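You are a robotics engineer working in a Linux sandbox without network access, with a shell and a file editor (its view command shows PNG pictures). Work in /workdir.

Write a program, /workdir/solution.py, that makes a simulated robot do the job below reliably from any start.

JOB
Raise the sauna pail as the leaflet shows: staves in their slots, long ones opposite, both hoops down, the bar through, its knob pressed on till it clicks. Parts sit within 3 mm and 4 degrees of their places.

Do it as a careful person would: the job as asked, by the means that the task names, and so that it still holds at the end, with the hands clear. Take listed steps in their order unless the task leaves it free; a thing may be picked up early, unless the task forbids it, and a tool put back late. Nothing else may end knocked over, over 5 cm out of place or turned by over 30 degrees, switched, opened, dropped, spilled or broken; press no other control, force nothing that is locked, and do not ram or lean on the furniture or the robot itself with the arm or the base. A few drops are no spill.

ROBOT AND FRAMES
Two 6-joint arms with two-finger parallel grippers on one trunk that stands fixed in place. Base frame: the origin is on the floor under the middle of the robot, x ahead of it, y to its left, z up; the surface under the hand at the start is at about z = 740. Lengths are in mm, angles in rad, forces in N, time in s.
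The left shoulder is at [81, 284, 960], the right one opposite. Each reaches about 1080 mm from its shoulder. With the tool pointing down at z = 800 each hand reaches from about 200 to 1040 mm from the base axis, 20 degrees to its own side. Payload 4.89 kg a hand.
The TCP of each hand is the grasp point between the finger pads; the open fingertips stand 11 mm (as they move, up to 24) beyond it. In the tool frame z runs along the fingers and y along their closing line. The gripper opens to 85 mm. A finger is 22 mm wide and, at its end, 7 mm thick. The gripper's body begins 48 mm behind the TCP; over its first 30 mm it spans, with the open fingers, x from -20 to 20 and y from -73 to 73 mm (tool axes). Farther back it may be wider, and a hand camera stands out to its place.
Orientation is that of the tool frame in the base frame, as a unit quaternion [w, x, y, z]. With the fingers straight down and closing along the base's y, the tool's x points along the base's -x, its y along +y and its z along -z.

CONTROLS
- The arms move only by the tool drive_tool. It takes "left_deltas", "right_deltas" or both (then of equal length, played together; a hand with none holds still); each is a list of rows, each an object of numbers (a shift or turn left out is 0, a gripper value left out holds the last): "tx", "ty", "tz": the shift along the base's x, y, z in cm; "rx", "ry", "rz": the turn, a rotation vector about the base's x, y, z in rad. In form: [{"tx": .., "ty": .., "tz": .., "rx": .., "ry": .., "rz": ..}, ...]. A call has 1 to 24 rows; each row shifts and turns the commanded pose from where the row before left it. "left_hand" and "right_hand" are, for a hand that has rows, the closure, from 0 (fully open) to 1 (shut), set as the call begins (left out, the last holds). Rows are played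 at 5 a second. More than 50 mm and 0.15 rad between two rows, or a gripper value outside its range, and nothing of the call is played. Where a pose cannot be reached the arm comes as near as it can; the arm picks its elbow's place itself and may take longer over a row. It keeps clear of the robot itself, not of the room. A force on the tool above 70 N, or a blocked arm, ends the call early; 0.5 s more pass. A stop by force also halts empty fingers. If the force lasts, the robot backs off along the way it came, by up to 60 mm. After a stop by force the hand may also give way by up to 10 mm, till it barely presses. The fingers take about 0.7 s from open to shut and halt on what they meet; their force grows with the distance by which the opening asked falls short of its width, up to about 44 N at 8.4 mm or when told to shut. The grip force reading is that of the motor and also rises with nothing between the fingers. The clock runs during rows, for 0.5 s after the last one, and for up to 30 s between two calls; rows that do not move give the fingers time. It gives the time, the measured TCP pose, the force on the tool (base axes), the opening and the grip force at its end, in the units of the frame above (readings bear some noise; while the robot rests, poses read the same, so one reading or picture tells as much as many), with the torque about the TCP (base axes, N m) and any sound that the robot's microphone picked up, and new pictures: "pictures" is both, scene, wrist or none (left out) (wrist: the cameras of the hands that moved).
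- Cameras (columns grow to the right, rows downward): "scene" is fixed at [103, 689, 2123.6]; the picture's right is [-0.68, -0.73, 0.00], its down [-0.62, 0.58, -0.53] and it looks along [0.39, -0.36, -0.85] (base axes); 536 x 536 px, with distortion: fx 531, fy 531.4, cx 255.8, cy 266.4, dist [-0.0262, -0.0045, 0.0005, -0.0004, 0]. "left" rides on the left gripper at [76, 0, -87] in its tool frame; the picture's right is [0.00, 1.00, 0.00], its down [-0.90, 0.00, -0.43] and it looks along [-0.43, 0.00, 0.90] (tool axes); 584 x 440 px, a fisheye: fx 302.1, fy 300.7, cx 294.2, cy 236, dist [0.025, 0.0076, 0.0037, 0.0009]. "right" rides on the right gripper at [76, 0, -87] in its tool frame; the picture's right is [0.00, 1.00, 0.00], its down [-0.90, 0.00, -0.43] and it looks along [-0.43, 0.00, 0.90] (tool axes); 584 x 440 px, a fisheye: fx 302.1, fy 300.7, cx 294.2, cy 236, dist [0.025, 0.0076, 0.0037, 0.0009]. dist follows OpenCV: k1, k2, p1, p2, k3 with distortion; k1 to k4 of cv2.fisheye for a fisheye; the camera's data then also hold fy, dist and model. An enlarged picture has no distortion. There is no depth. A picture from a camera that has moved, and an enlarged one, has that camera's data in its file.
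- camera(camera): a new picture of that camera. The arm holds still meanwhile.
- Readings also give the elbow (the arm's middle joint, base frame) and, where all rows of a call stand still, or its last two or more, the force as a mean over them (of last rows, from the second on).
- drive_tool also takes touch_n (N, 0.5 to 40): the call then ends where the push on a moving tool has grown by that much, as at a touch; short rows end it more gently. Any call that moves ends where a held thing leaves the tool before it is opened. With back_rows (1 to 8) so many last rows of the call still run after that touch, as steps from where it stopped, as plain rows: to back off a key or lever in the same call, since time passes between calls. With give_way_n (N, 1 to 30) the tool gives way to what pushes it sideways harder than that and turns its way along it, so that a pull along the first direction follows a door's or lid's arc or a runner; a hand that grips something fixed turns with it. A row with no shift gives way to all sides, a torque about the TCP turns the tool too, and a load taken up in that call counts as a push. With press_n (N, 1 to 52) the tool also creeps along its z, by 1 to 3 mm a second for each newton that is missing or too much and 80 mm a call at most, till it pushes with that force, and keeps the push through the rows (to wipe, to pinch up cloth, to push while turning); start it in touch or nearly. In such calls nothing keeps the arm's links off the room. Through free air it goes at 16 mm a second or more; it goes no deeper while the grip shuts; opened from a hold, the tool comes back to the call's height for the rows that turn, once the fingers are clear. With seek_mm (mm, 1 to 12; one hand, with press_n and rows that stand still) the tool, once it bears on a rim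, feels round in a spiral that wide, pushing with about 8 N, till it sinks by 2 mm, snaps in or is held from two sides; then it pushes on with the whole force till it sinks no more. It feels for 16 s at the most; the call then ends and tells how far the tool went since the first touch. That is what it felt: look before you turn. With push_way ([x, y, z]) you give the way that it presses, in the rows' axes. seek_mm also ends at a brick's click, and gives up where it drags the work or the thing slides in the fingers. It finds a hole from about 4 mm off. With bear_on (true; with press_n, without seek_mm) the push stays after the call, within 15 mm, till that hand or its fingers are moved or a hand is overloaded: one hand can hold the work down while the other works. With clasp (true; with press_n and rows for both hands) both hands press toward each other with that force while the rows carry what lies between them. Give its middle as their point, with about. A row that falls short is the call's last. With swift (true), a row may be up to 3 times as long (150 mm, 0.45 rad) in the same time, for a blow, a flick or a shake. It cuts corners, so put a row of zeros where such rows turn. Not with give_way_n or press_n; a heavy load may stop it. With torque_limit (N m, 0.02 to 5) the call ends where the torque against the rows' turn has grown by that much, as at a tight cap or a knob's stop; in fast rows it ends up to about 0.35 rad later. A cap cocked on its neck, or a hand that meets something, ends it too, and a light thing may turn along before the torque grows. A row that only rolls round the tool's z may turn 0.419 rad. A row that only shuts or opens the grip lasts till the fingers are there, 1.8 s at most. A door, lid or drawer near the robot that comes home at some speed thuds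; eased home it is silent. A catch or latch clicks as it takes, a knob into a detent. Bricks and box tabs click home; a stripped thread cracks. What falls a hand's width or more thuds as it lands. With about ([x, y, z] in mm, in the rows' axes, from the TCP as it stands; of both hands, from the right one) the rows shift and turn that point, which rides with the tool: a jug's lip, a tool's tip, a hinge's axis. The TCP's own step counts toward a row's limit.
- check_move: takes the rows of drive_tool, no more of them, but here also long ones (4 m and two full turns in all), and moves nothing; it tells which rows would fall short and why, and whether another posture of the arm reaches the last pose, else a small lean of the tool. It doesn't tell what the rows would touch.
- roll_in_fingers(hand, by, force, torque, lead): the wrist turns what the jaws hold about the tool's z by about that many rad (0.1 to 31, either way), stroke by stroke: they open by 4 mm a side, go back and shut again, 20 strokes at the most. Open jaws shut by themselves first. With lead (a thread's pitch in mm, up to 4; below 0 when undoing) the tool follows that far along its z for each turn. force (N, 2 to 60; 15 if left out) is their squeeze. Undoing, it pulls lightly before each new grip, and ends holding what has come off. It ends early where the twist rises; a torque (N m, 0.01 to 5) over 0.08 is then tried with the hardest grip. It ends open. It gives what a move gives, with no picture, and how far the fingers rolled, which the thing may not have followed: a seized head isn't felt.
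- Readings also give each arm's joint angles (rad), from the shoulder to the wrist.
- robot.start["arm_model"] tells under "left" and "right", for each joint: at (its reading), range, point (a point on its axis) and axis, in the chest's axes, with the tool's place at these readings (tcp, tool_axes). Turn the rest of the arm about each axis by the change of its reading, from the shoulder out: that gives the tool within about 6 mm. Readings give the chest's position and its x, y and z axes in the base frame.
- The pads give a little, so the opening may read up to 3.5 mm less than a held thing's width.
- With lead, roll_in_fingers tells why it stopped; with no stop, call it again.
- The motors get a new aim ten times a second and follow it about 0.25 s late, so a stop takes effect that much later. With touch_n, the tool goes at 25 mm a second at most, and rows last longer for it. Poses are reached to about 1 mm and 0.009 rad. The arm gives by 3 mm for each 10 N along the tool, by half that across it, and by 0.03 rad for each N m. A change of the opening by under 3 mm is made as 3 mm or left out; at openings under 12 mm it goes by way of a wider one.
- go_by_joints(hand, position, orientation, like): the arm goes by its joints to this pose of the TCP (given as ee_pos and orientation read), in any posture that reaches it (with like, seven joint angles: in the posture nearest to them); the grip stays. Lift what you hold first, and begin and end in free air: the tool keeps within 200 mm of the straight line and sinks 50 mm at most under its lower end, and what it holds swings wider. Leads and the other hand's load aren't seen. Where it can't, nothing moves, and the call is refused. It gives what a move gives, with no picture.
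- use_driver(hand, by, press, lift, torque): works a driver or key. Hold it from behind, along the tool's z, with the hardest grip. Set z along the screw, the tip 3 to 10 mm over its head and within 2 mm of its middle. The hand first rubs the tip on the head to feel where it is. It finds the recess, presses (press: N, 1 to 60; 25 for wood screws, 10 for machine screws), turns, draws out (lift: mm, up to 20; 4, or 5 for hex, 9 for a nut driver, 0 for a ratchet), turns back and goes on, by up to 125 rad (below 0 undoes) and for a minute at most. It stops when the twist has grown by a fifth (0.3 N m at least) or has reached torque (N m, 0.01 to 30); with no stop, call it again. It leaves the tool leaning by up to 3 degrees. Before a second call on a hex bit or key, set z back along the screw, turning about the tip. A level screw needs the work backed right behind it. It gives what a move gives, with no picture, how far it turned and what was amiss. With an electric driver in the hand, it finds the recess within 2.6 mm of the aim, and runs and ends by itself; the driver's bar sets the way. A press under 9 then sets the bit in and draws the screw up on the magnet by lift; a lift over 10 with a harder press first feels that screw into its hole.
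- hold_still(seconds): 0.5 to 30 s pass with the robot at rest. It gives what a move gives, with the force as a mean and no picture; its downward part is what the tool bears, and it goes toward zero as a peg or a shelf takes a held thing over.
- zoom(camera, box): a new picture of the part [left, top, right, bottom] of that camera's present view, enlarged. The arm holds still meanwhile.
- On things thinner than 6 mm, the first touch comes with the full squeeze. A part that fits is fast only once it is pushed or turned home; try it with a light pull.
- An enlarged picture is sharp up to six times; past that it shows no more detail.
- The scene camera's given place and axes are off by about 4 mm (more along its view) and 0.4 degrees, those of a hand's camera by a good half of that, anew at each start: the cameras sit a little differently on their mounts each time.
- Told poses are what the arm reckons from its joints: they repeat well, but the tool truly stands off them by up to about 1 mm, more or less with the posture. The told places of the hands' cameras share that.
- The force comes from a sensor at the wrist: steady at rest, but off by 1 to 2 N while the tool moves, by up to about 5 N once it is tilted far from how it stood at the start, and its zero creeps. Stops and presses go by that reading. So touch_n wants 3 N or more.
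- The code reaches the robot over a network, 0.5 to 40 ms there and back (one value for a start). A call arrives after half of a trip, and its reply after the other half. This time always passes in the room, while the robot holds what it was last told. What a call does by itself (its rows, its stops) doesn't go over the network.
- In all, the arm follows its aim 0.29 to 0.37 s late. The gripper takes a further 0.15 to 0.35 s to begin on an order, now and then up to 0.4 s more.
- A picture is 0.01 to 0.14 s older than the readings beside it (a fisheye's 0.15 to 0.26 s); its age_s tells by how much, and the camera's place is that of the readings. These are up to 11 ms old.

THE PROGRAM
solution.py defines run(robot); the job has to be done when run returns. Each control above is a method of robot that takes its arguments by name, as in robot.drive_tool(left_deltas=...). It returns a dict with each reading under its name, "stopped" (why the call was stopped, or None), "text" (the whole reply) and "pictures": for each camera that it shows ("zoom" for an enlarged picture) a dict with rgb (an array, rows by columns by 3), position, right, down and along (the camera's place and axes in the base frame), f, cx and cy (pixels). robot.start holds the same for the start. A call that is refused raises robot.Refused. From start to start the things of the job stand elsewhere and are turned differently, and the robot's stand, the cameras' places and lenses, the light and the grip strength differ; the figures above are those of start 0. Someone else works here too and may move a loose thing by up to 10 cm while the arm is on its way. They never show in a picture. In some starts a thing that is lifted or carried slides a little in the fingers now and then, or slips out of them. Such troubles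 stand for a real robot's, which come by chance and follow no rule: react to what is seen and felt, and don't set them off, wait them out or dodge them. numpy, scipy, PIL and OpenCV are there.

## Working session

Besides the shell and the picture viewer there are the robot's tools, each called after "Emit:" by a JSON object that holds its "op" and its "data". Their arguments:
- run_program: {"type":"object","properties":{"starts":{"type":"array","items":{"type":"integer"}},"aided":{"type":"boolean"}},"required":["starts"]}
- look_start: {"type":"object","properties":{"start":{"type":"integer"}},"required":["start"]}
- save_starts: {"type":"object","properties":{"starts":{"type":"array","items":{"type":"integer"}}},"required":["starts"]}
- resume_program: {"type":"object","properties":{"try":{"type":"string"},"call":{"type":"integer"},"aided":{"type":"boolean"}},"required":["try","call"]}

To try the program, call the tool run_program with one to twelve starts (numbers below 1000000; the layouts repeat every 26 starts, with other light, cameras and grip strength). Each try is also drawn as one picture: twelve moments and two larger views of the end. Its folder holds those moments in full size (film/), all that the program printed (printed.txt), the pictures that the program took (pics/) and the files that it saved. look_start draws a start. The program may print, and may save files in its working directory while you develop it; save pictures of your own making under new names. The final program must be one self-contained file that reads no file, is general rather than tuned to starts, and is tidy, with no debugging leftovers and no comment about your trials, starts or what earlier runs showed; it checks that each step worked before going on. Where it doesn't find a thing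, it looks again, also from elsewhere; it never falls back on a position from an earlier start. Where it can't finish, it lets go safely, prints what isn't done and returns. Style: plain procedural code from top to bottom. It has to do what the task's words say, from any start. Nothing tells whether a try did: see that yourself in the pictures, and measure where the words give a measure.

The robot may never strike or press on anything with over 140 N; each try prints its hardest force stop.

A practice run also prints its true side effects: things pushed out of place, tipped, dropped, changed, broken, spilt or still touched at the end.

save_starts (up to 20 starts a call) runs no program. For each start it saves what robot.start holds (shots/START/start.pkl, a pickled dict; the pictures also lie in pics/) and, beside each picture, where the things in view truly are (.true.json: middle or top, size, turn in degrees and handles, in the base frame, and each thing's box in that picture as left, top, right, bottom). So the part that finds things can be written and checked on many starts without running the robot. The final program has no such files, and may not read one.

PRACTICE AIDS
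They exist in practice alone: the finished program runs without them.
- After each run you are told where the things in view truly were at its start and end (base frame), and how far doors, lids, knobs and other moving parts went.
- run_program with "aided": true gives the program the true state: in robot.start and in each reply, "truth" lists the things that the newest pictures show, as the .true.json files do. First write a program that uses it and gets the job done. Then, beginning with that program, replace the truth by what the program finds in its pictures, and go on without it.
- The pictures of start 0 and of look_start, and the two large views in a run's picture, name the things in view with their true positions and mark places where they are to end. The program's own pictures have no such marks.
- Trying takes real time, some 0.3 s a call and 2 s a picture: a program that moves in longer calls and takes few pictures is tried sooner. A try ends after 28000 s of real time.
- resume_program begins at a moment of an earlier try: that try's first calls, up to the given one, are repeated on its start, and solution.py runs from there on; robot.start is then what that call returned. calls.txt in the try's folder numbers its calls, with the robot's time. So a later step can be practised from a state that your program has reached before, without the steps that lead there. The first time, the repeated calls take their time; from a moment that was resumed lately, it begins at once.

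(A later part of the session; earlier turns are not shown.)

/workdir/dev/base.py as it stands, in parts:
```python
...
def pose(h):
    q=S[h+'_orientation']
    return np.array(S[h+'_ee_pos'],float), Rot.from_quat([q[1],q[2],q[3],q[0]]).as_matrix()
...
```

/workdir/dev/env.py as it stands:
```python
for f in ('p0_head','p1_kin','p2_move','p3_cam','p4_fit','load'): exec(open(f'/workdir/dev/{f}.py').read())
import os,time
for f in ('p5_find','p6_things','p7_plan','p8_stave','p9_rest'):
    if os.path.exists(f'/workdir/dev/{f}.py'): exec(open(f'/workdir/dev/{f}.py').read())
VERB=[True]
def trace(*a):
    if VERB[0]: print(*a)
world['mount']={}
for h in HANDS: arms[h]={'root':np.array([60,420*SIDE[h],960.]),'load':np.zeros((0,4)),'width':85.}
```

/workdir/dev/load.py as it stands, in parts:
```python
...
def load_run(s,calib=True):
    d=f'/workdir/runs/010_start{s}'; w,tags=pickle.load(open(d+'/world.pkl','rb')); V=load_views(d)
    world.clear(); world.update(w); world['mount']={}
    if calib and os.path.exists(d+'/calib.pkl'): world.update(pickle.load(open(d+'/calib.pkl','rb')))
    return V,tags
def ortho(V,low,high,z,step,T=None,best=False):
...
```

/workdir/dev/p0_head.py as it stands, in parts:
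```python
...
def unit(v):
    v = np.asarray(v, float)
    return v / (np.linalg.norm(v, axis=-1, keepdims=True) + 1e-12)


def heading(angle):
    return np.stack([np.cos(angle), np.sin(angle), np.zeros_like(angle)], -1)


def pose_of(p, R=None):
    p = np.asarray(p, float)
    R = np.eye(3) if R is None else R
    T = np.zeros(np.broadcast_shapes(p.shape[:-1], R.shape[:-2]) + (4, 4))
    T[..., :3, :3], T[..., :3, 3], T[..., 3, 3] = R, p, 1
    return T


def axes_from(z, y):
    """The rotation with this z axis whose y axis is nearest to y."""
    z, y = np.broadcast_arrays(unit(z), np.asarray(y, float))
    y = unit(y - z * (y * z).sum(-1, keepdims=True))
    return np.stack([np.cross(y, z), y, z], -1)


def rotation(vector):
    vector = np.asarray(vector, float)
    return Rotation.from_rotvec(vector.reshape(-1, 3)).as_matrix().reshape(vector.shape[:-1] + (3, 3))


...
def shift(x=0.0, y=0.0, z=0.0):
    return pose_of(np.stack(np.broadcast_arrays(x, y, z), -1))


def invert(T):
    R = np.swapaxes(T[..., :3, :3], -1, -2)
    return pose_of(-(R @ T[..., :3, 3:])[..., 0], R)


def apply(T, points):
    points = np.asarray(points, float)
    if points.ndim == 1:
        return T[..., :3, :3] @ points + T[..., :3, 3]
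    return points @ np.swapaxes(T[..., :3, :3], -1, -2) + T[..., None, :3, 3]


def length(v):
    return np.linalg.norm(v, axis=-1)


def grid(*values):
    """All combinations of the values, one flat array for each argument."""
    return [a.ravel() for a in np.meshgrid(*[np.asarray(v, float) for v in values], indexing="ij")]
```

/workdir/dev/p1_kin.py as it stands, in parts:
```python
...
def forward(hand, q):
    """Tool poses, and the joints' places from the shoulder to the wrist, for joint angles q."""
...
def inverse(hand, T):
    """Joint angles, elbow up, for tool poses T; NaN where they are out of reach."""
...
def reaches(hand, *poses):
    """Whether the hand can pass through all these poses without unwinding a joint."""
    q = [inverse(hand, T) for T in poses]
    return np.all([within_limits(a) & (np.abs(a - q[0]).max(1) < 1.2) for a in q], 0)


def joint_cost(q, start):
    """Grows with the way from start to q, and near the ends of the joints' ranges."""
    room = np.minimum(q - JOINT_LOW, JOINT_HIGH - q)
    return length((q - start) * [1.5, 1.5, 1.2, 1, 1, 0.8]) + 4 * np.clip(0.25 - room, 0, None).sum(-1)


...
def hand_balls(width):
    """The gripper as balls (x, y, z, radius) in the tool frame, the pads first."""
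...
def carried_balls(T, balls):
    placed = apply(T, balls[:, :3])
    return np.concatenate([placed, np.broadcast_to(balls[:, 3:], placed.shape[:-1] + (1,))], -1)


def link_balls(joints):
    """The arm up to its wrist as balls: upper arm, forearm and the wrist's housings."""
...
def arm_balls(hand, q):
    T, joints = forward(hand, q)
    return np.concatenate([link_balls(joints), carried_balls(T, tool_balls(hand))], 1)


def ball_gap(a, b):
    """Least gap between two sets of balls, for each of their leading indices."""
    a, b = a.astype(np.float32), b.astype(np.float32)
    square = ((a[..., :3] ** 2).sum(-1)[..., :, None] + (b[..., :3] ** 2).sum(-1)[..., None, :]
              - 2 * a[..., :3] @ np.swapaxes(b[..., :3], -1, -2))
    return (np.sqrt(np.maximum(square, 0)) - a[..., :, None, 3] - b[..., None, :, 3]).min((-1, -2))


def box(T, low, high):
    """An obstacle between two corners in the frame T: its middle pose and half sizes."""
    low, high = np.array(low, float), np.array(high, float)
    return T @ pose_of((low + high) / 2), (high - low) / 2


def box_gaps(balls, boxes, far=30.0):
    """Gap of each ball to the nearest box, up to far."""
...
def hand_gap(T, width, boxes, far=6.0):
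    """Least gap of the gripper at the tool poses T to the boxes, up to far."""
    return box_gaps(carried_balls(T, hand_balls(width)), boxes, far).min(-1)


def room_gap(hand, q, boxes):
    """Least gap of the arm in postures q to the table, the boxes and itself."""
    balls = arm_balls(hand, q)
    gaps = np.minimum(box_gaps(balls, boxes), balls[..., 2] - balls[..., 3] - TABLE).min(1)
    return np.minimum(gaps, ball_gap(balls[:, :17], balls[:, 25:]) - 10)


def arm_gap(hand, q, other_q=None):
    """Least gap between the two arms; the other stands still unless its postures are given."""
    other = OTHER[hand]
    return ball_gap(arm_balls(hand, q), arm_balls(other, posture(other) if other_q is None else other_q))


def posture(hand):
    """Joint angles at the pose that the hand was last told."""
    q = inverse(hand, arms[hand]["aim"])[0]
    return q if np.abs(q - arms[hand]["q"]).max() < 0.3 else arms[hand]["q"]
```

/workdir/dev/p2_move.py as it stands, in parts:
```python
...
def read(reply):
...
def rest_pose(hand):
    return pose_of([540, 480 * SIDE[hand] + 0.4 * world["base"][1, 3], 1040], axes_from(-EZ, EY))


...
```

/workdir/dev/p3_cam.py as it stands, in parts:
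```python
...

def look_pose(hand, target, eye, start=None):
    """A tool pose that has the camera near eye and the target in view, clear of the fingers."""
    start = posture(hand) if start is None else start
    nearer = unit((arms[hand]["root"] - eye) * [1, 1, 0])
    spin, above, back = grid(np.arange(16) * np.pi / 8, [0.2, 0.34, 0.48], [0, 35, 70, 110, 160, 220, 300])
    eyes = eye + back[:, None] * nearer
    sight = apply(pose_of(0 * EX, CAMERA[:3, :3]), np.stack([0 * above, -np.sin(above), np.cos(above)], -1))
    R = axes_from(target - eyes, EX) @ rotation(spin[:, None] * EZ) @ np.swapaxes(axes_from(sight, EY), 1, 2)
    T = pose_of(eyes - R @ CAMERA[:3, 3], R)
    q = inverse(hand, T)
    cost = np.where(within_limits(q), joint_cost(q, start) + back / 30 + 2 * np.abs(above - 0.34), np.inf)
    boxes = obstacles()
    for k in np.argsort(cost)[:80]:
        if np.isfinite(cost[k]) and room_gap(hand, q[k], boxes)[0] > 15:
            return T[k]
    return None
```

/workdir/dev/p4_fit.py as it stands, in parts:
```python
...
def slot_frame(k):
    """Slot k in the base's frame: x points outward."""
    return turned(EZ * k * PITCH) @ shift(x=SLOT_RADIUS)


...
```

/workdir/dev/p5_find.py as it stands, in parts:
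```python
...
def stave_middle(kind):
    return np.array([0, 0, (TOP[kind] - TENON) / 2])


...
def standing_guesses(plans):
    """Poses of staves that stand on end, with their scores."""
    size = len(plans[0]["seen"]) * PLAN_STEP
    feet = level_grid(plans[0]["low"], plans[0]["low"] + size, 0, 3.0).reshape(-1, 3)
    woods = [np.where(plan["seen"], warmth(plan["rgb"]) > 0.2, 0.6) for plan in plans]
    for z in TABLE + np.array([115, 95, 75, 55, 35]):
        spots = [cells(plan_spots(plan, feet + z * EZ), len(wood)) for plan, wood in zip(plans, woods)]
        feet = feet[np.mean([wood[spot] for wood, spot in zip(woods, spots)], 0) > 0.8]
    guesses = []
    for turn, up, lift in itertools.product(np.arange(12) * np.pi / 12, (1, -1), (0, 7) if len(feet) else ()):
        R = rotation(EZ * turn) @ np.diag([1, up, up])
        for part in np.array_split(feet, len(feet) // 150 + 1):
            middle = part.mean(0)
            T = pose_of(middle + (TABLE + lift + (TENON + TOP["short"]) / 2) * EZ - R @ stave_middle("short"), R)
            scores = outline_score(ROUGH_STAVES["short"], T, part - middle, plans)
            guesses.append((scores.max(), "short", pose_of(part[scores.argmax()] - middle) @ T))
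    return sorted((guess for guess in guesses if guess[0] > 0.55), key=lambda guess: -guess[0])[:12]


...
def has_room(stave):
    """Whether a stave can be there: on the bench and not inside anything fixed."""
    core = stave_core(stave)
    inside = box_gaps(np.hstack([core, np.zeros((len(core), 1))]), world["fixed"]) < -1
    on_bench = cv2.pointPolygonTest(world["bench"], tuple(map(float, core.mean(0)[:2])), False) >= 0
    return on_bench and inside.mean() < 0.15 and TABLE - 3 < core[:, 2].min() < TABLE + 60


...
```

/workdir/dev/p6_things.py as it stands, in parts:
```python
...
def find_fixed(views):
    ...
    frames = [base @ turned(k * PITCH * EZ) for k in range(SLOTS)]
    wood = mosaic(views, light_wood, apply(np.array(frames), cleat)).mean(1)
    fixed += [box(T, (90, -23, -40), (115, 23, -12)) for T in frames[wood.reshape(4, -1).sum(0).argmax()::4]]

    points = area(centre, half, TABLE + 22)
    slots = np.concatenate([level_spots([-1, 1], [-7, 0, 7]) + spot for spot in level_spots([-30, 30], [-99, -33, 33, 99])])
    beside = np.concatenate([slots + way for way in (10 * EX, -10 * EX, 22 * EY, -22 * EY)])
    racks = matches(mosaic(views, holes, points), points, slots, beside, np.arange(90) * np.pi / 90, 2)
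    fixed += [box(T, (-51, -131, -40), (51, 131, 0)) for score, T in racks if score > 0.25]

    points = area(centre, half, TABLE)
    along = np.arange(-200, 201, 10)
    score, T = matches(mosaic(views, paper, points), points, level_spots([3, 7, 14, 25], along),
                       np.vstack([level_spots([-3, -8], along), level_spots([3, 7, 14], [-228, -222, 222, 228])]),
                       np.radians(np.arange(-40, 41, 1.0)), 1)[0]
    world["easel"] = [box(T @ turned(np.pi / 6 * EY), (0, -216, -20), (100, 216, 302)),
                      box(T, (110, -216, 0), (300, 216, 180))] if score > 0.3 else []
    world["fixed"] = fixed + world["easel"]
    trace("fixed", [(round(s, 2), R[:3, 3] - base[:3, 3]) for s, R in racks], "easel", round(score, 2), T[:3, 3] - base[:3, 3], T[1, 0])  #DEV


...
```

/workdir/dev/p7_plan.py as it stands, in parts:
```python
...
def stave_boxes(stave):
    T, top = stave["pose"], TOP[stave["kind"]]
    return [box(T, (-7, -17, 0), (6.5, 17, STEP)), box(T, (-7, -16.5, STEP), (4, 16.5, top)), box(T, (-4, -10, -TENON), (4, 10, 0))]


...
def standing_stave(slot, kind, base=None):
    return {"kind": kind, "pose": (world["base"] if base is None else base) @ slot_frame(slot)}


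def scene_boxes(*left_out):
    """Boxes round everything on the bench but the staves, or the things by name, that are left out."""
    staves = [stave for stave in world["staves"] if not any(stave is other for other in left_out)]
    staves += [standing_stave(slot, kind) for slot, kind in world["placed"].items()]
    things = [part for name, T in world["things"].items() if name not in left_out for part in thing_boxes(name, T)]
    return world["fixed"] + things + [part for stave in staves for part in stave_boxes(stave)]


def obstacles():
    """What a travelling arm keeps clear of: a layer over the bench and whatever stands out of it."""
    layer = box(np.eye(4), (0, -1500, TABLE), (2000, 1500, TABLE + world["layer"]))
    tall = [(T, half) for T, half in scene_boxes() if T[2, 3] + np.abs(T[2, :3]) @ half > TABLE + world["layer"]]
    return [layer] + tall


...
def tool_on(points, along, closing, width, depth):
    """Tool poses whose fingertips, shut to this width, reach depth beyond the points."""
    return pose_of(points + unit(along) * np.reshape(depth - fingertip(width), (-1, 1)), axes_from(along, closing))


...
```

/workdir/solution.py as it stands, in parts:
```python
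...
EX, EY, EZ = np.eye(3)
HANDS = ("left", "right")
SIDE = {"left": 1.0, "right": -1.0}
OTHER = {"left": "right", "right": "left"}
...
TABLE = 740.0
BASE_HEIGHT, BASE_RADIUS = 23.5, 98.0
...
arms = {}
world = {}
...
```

```bash
cd /workdir/dev; cat >> p7_plan.py <<'E'


def stave_balls(kind):
    return np.stack(grid([0], [-9, 9], np.append(np.arange(-2, TOP[kind] - 8, 12), TOP[kind] - 8), [11]), -1)


def top_grasps(kind):
    """Tool poses, in the stave's frame, that take it by the faces at its top, with their costs."""
    tilt, aside, side = grid(np.radians([0, -8, 8, -16, 16, -26, 26, -38, 38]), [0, -5, 5], [1, -1])
    points = np.stack([0 * aside - 1.5, aside, 0 * aside + TOP[kind] - 16], -1)
    along = rotation(tilt[:, None] * EX) @ -EZ
    return tool_on(points, along, side[:, None] * EX, 11, 13 - 8 * np.abs(tilt)), (tilt / 0.3) ** 2 + np.abs(aside) / 8


def passing_grasps():
    """Tool poses, in the stave's frame, that leave its top to the other hand, with their costs and widths."""
    tilt, side = grid(np.radians([0, -25, 25, -50, 50]), [1, -1])
    foot = tool_on(10 * EZ, rotation(tilt[:, None] * EX) @ EZ, side[:, None] * EX, 14, 11)
    place, way, lean, hand_side = grid([44, 30], [1, -1], np.radians([0, -20, 20]), [1, -1])
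    middle = tool_on(place[:, None] * EZ, way[:, None] * (rotation(lean[:, None] * EY) @ EX), hand_side[:, None] * EY, 35, 11)
    costs = np.concatenate([tilt ** 2, 0.3 + lean ** 2 + (44 - place) / 40])
    return np.concatenate([foot, middle]), costs, np.array([14.0] * len(foot) + [35.0] * len(middle))


def way_in(hand, slot):
    """A stave's poses on its way into the slot: high up, low outside the ring, over the slot and home."""
    home = world["bases"][hand] @ slot_frame(slot)
    return [home @ shift(15, 0, TOP["short"] + TENON + 8), home @ shift(15, 0, TENON + 5), home @ shift(z=TENON + 5), home]


def can_stand(hand, slot, grasps):
    """Which of the tool poses, given in the stave's frame, let the hand stand a stave in the slot."""
    high, low, over, home = (T @ grasps for T in way_in(hand, slot))
    boxes, good = scene_boxes(), reaches(hand, home, over, low, high)
    for T, width in ((home, 22), (shift(z=20) @ home, 22), (shift(z=50) @ home, 22), (low, 11), (shift(z=30) @ low, 11)):
        good[good] = hand_gap(T[good], width, boxes) > 2
    good[good] = box_gaps(link_balls(forward(hand, inverse(hand, home[good]))[1]), boxes).min(1, initial=30) > 10
    return good


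def hands_apart(grip, width, grasps, openings):
    """Which grasps, in the stave's frame, leave room beside a hand that holds the stave with this grip."""
    holder = carried_balls(invert(grip), np.concatenate([hand_balls(width), hand_balls(width + 20)]))
    return np.array([min(ball_gap(carried_balls(T @ shift(z=-back), hand_balls(opening)), holder) for back in (0, 20)) > 3
                     for T, opening in zip(grasps, openings)], bool)


def next_grasps(giver, slot):
    """Grasps for the other hand, best first: one for the slot if there is any, else one to pass the stave back from."""
    held = arms[giver]["held"]
    grasps, costs = top_grasps(held["kind"])
    widths = np.full(len(grasps), 11.0)
    good = can_stand(OTHER[giver], slot, grasps)
    good[good] = hands_apart(held["grip"], held["width"], grasps[good], widths[good] + 20)
    if good.any():
        q = inverse(OTHER[giver], way_in(OTHER[giver], slot)[3] @ grasps)
        costs = costs + 0.25 * joint_cost(q, inverse(OTHER[giver], rest_pose(OTHER[giver])))
    else:
        grasps, costs, widths = passing_grasps()
        good = hands_apart(held["grip"], held["width"], grasps, widths + 20)
    return [(grasps[k], widths[k]) for k in np.argsort(costs) if good[k]]


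ATTITUDES = Rotation.random(2500, random_state=0).as_matrix()


def meeting_pose(giver, grasp, width):
    """The giver's tool pose for handing its load over, where the taker's pose in the load's frame is grasp."""
    taker, base = OTHER[giver], world["base"][:3, 3]
    to_taker = arms[giver]["held"]["grip"] @ grasp
    R = ATTITUDES[(ATTITUDES[:, 2, 2] < 0.15) & (ATTITUDES[:, 2] @ to_taker[:3, 2] < 0.15)]
    places = base + np.stack(grid([-70, 10], [-230, 230], [150, 210]), -1)
    T = pose_of(places[:, None], R).reshape(-1, 4, 4)
    poses = {giver: [T, T @ shift(z=-70)], taker: [T @ to_taker @ shift(z=-60), T @ to_taker]}
    good = reaches(giver, *poses[giver]) & reaches(taker, *poses[taker])
    q = {hand: [inverse(hand, pose[good]) for pose in poses[hand]] for hand in HANDS}
    T = T[good]
    cost = (T[:, 2, 3] - base[2]) / 100 - (T[:, 0, 3] - base[0]) / 300
    for hand in HANDS:
        cost += 0.4 * joint_cost(q[hand][0], posture(hand)) + 0.6 * joint_cost(q[hand][0], inverse(hand, rest_pose(hand)))
    boxes = obstacles()
    for k in np.argsort(cost)[:60]:
        links = {hand: link_balls(forward(hand, q[hand][hand == taker][k])[1]) for hand in HANDS}
        if (all(room_gap(hand, np.array([a[k] for a in q[hand]]), boxes).min() > 20 for hand in HANDS)
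                and all(ball_gap(links[hand], arm_balls(OTHER[hand], q[OTHER[hand]][hand != taker][k]))[0] > 45 for hand in HANDS)):
            return T[k]
    return None


def watching_pose(hand, target, facing, other_pose):
    """A tool pose from which the camera sees target at close range, about along facing or against it."""
    other_q, ways = inverse(OTHER[hand], other_pose), heading(np.arange(18) * np.pi / 9)
    own_side = unit((arms[hand]["root"] - target) * [1, 1, 0] + 300 * SIDE[hand] * EY)
    for way in ways[np.argsort(-np.abs(ways @ facing) - ways @ own_side)[:8]]:
        T = look_pose(hand, target, target + 230 * way + 120 * EZ, other_q=other_q)
        if T is not None:
            return T
    return None


def parking_pose(hand):
    """A tool pose that lays the held stave down in a free place away from the base."""
    held, base = arms[hand]["held"], world["base"][:3, 3]
    grip, middle = held["grip"], stave_middle(held["kind"])
    axis = int(np.abs(grip[1, :2]).argmin())
    up = -np.sign(grip[2, axis]) * np.eye(3)[axis]
    x, y, turn, level = grid(np.arange(-200, 260, 20), SIDE[hand] * np.arange(-100, 620, 20), np.arange(12) * np.pi / 6, [0, 22])
    R = rotation(turn[:, None] * EZ) @ axes_from(up, EZ).T
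    centres = np.stack([base[0] + x, base[1] + y, TABLE + level + (7, 17)[axis]], -1)
    S = pose_of(centres - R @ middle, R)
    T = S @ invert(grip)
    good = (np.hypot(x, y) > 215) & reaches(hand, T, shift(30, 0, 0) @ T, shift(z=70) @ T)
    S, T, level = S[good], T[good], level[good]
    cost = length((T - arms[hand]["pose"])[:, :3, 3]) / 300 + 0.3 * joint_cost(inverse(hand, T), posture(hand))
    boxes = scene_boxes()
    feet = np.stack(grid([0], [0], [-4, middle[2], 2 * middle[2] + 4], [0]), -1)
    room = np.stack(grid([0], [0], np.linspace(0, 2 * middle[2], 9), [1]), -1)
    room[2:7, 3] = 14
    flat = [(P, half) for P, half in boxes if P[2, 3] + np.abs(P[2, :3]) @ half > TABLE + 22.9]
    for k in np.array_split(np.argsort(cost), len(cost) // 1500 + 1):
        under = carried_balls(S[k], feet)
        under[..., 2] = TABLE + 20
        k = k[(level[k] == 0) | (box_gaps(under, world["racks"]).max(1) < -1)]
        margin = carried_balls(S[k], room) + [0, 0, 0, 24]
        k = k[np.where(level[k] == 0, box_gaps(margin, boxes, 1.0).min(1), box_gaps(margin, flat, 1.0).min(1)) > 0]
        k = [i for i in k if all(cv2.pointPolygonTest(world["bench"], tuple(p[:2]), True) > 35 for p in apply(S[i], feet[:, :3]))]
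        for i in k[:40]:
            if hand_gap(np.array([shift(z=z) @ T[i] for z in (2, 30)]), held["width"] + 16, boxes).min() > 1:
                return T[i]
    return None
E
python3 - <<'E'
s=open('p3_cam.py').read()
s=s.replace("def look_pose(hand, target, eye, start=None):","def look_pose(hand, target, eye, start=None, other_q=None):")
s=s.replace("""        if np.isfinite(cost[k]) and room_gap(hand, q[k], boxes)[0] > 15:
""","""        if (np.isfinite(cost[k]) and room_gap(hand, q[k], boxes)[0] > 15
                and (other_q is None or arm_gap(hand, q[k], other_q)[0] > 50)):
""")
open('p3_cam.py','w').write(s)
s=open('p6_things.py').read()
s=s.replace("    fixed += [box(T, (-51, -131, -40), (51, 131, 0)) for score, T in racks if score > 0.25]","    world[\"racks\"] = [box(T, (-51, -131, -40), (51, 131, 0)) for score, T in racks if score > 0.25]")
s=s.replace('world["fixed"] = fixed + world["easel"]','world["fixed"] = fixed + world["racks"] + easel').replace('world["easel"] = [box(T @','easel = [box(T @').replace("                      box(T, (110","             box(T, (110")
open('p6_things.py','w').write(s)
s=open('p5_find.py').read()
s=s.replace('''    inside = box_gaps(np.hstack([core, np.zeros((len(core), 1))]), world["fixed"]) < -1
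''','''    standing = [part for slot, kind in world["placed"].items() for part in stave_boxes(standing_stave(slot, kind))]
    inside = box_gaps(np.hstack([core, np.zeros((len(core), 1))]), world["fixed"] + standing, 1.0) < -1
''')
s=s.replace("    woods = [np.where(plan","    feet = feet[length((feet - world[\"base\"][:3, 3])[:, :2]) > BASE_RADIUS + 10]\n    woods = [np.where(plan")
open('p5_find.py','w').write(s)
E
grep -o '"\?far side\|side' /dev/null; ls ../runs/010_start7/pics | head -3; cat > ../tmp/m.py <<'E'
exec(open('/workdir/dev/env.py').read())
V,tags=load_run(1); w=pickle.load(open('/workdir/tmp/world1.pkl','rb'))
T=pose_of(w['base'][:3,3]+[238,-8,-24],rotation(EZ*-0.087)@rotation(EY*np.pi/6))@pose_of([0,0,0],rotation(EY*-np.pi/2))
cv2.imwrite('/workdir/tmp/a.png',ortho(V[:24],(0,-215),(300,215),0,0.4,T,True))
E
python3 ../tmp/m.py
```

```text
000_left.json
000_left.png
000_right.json
```

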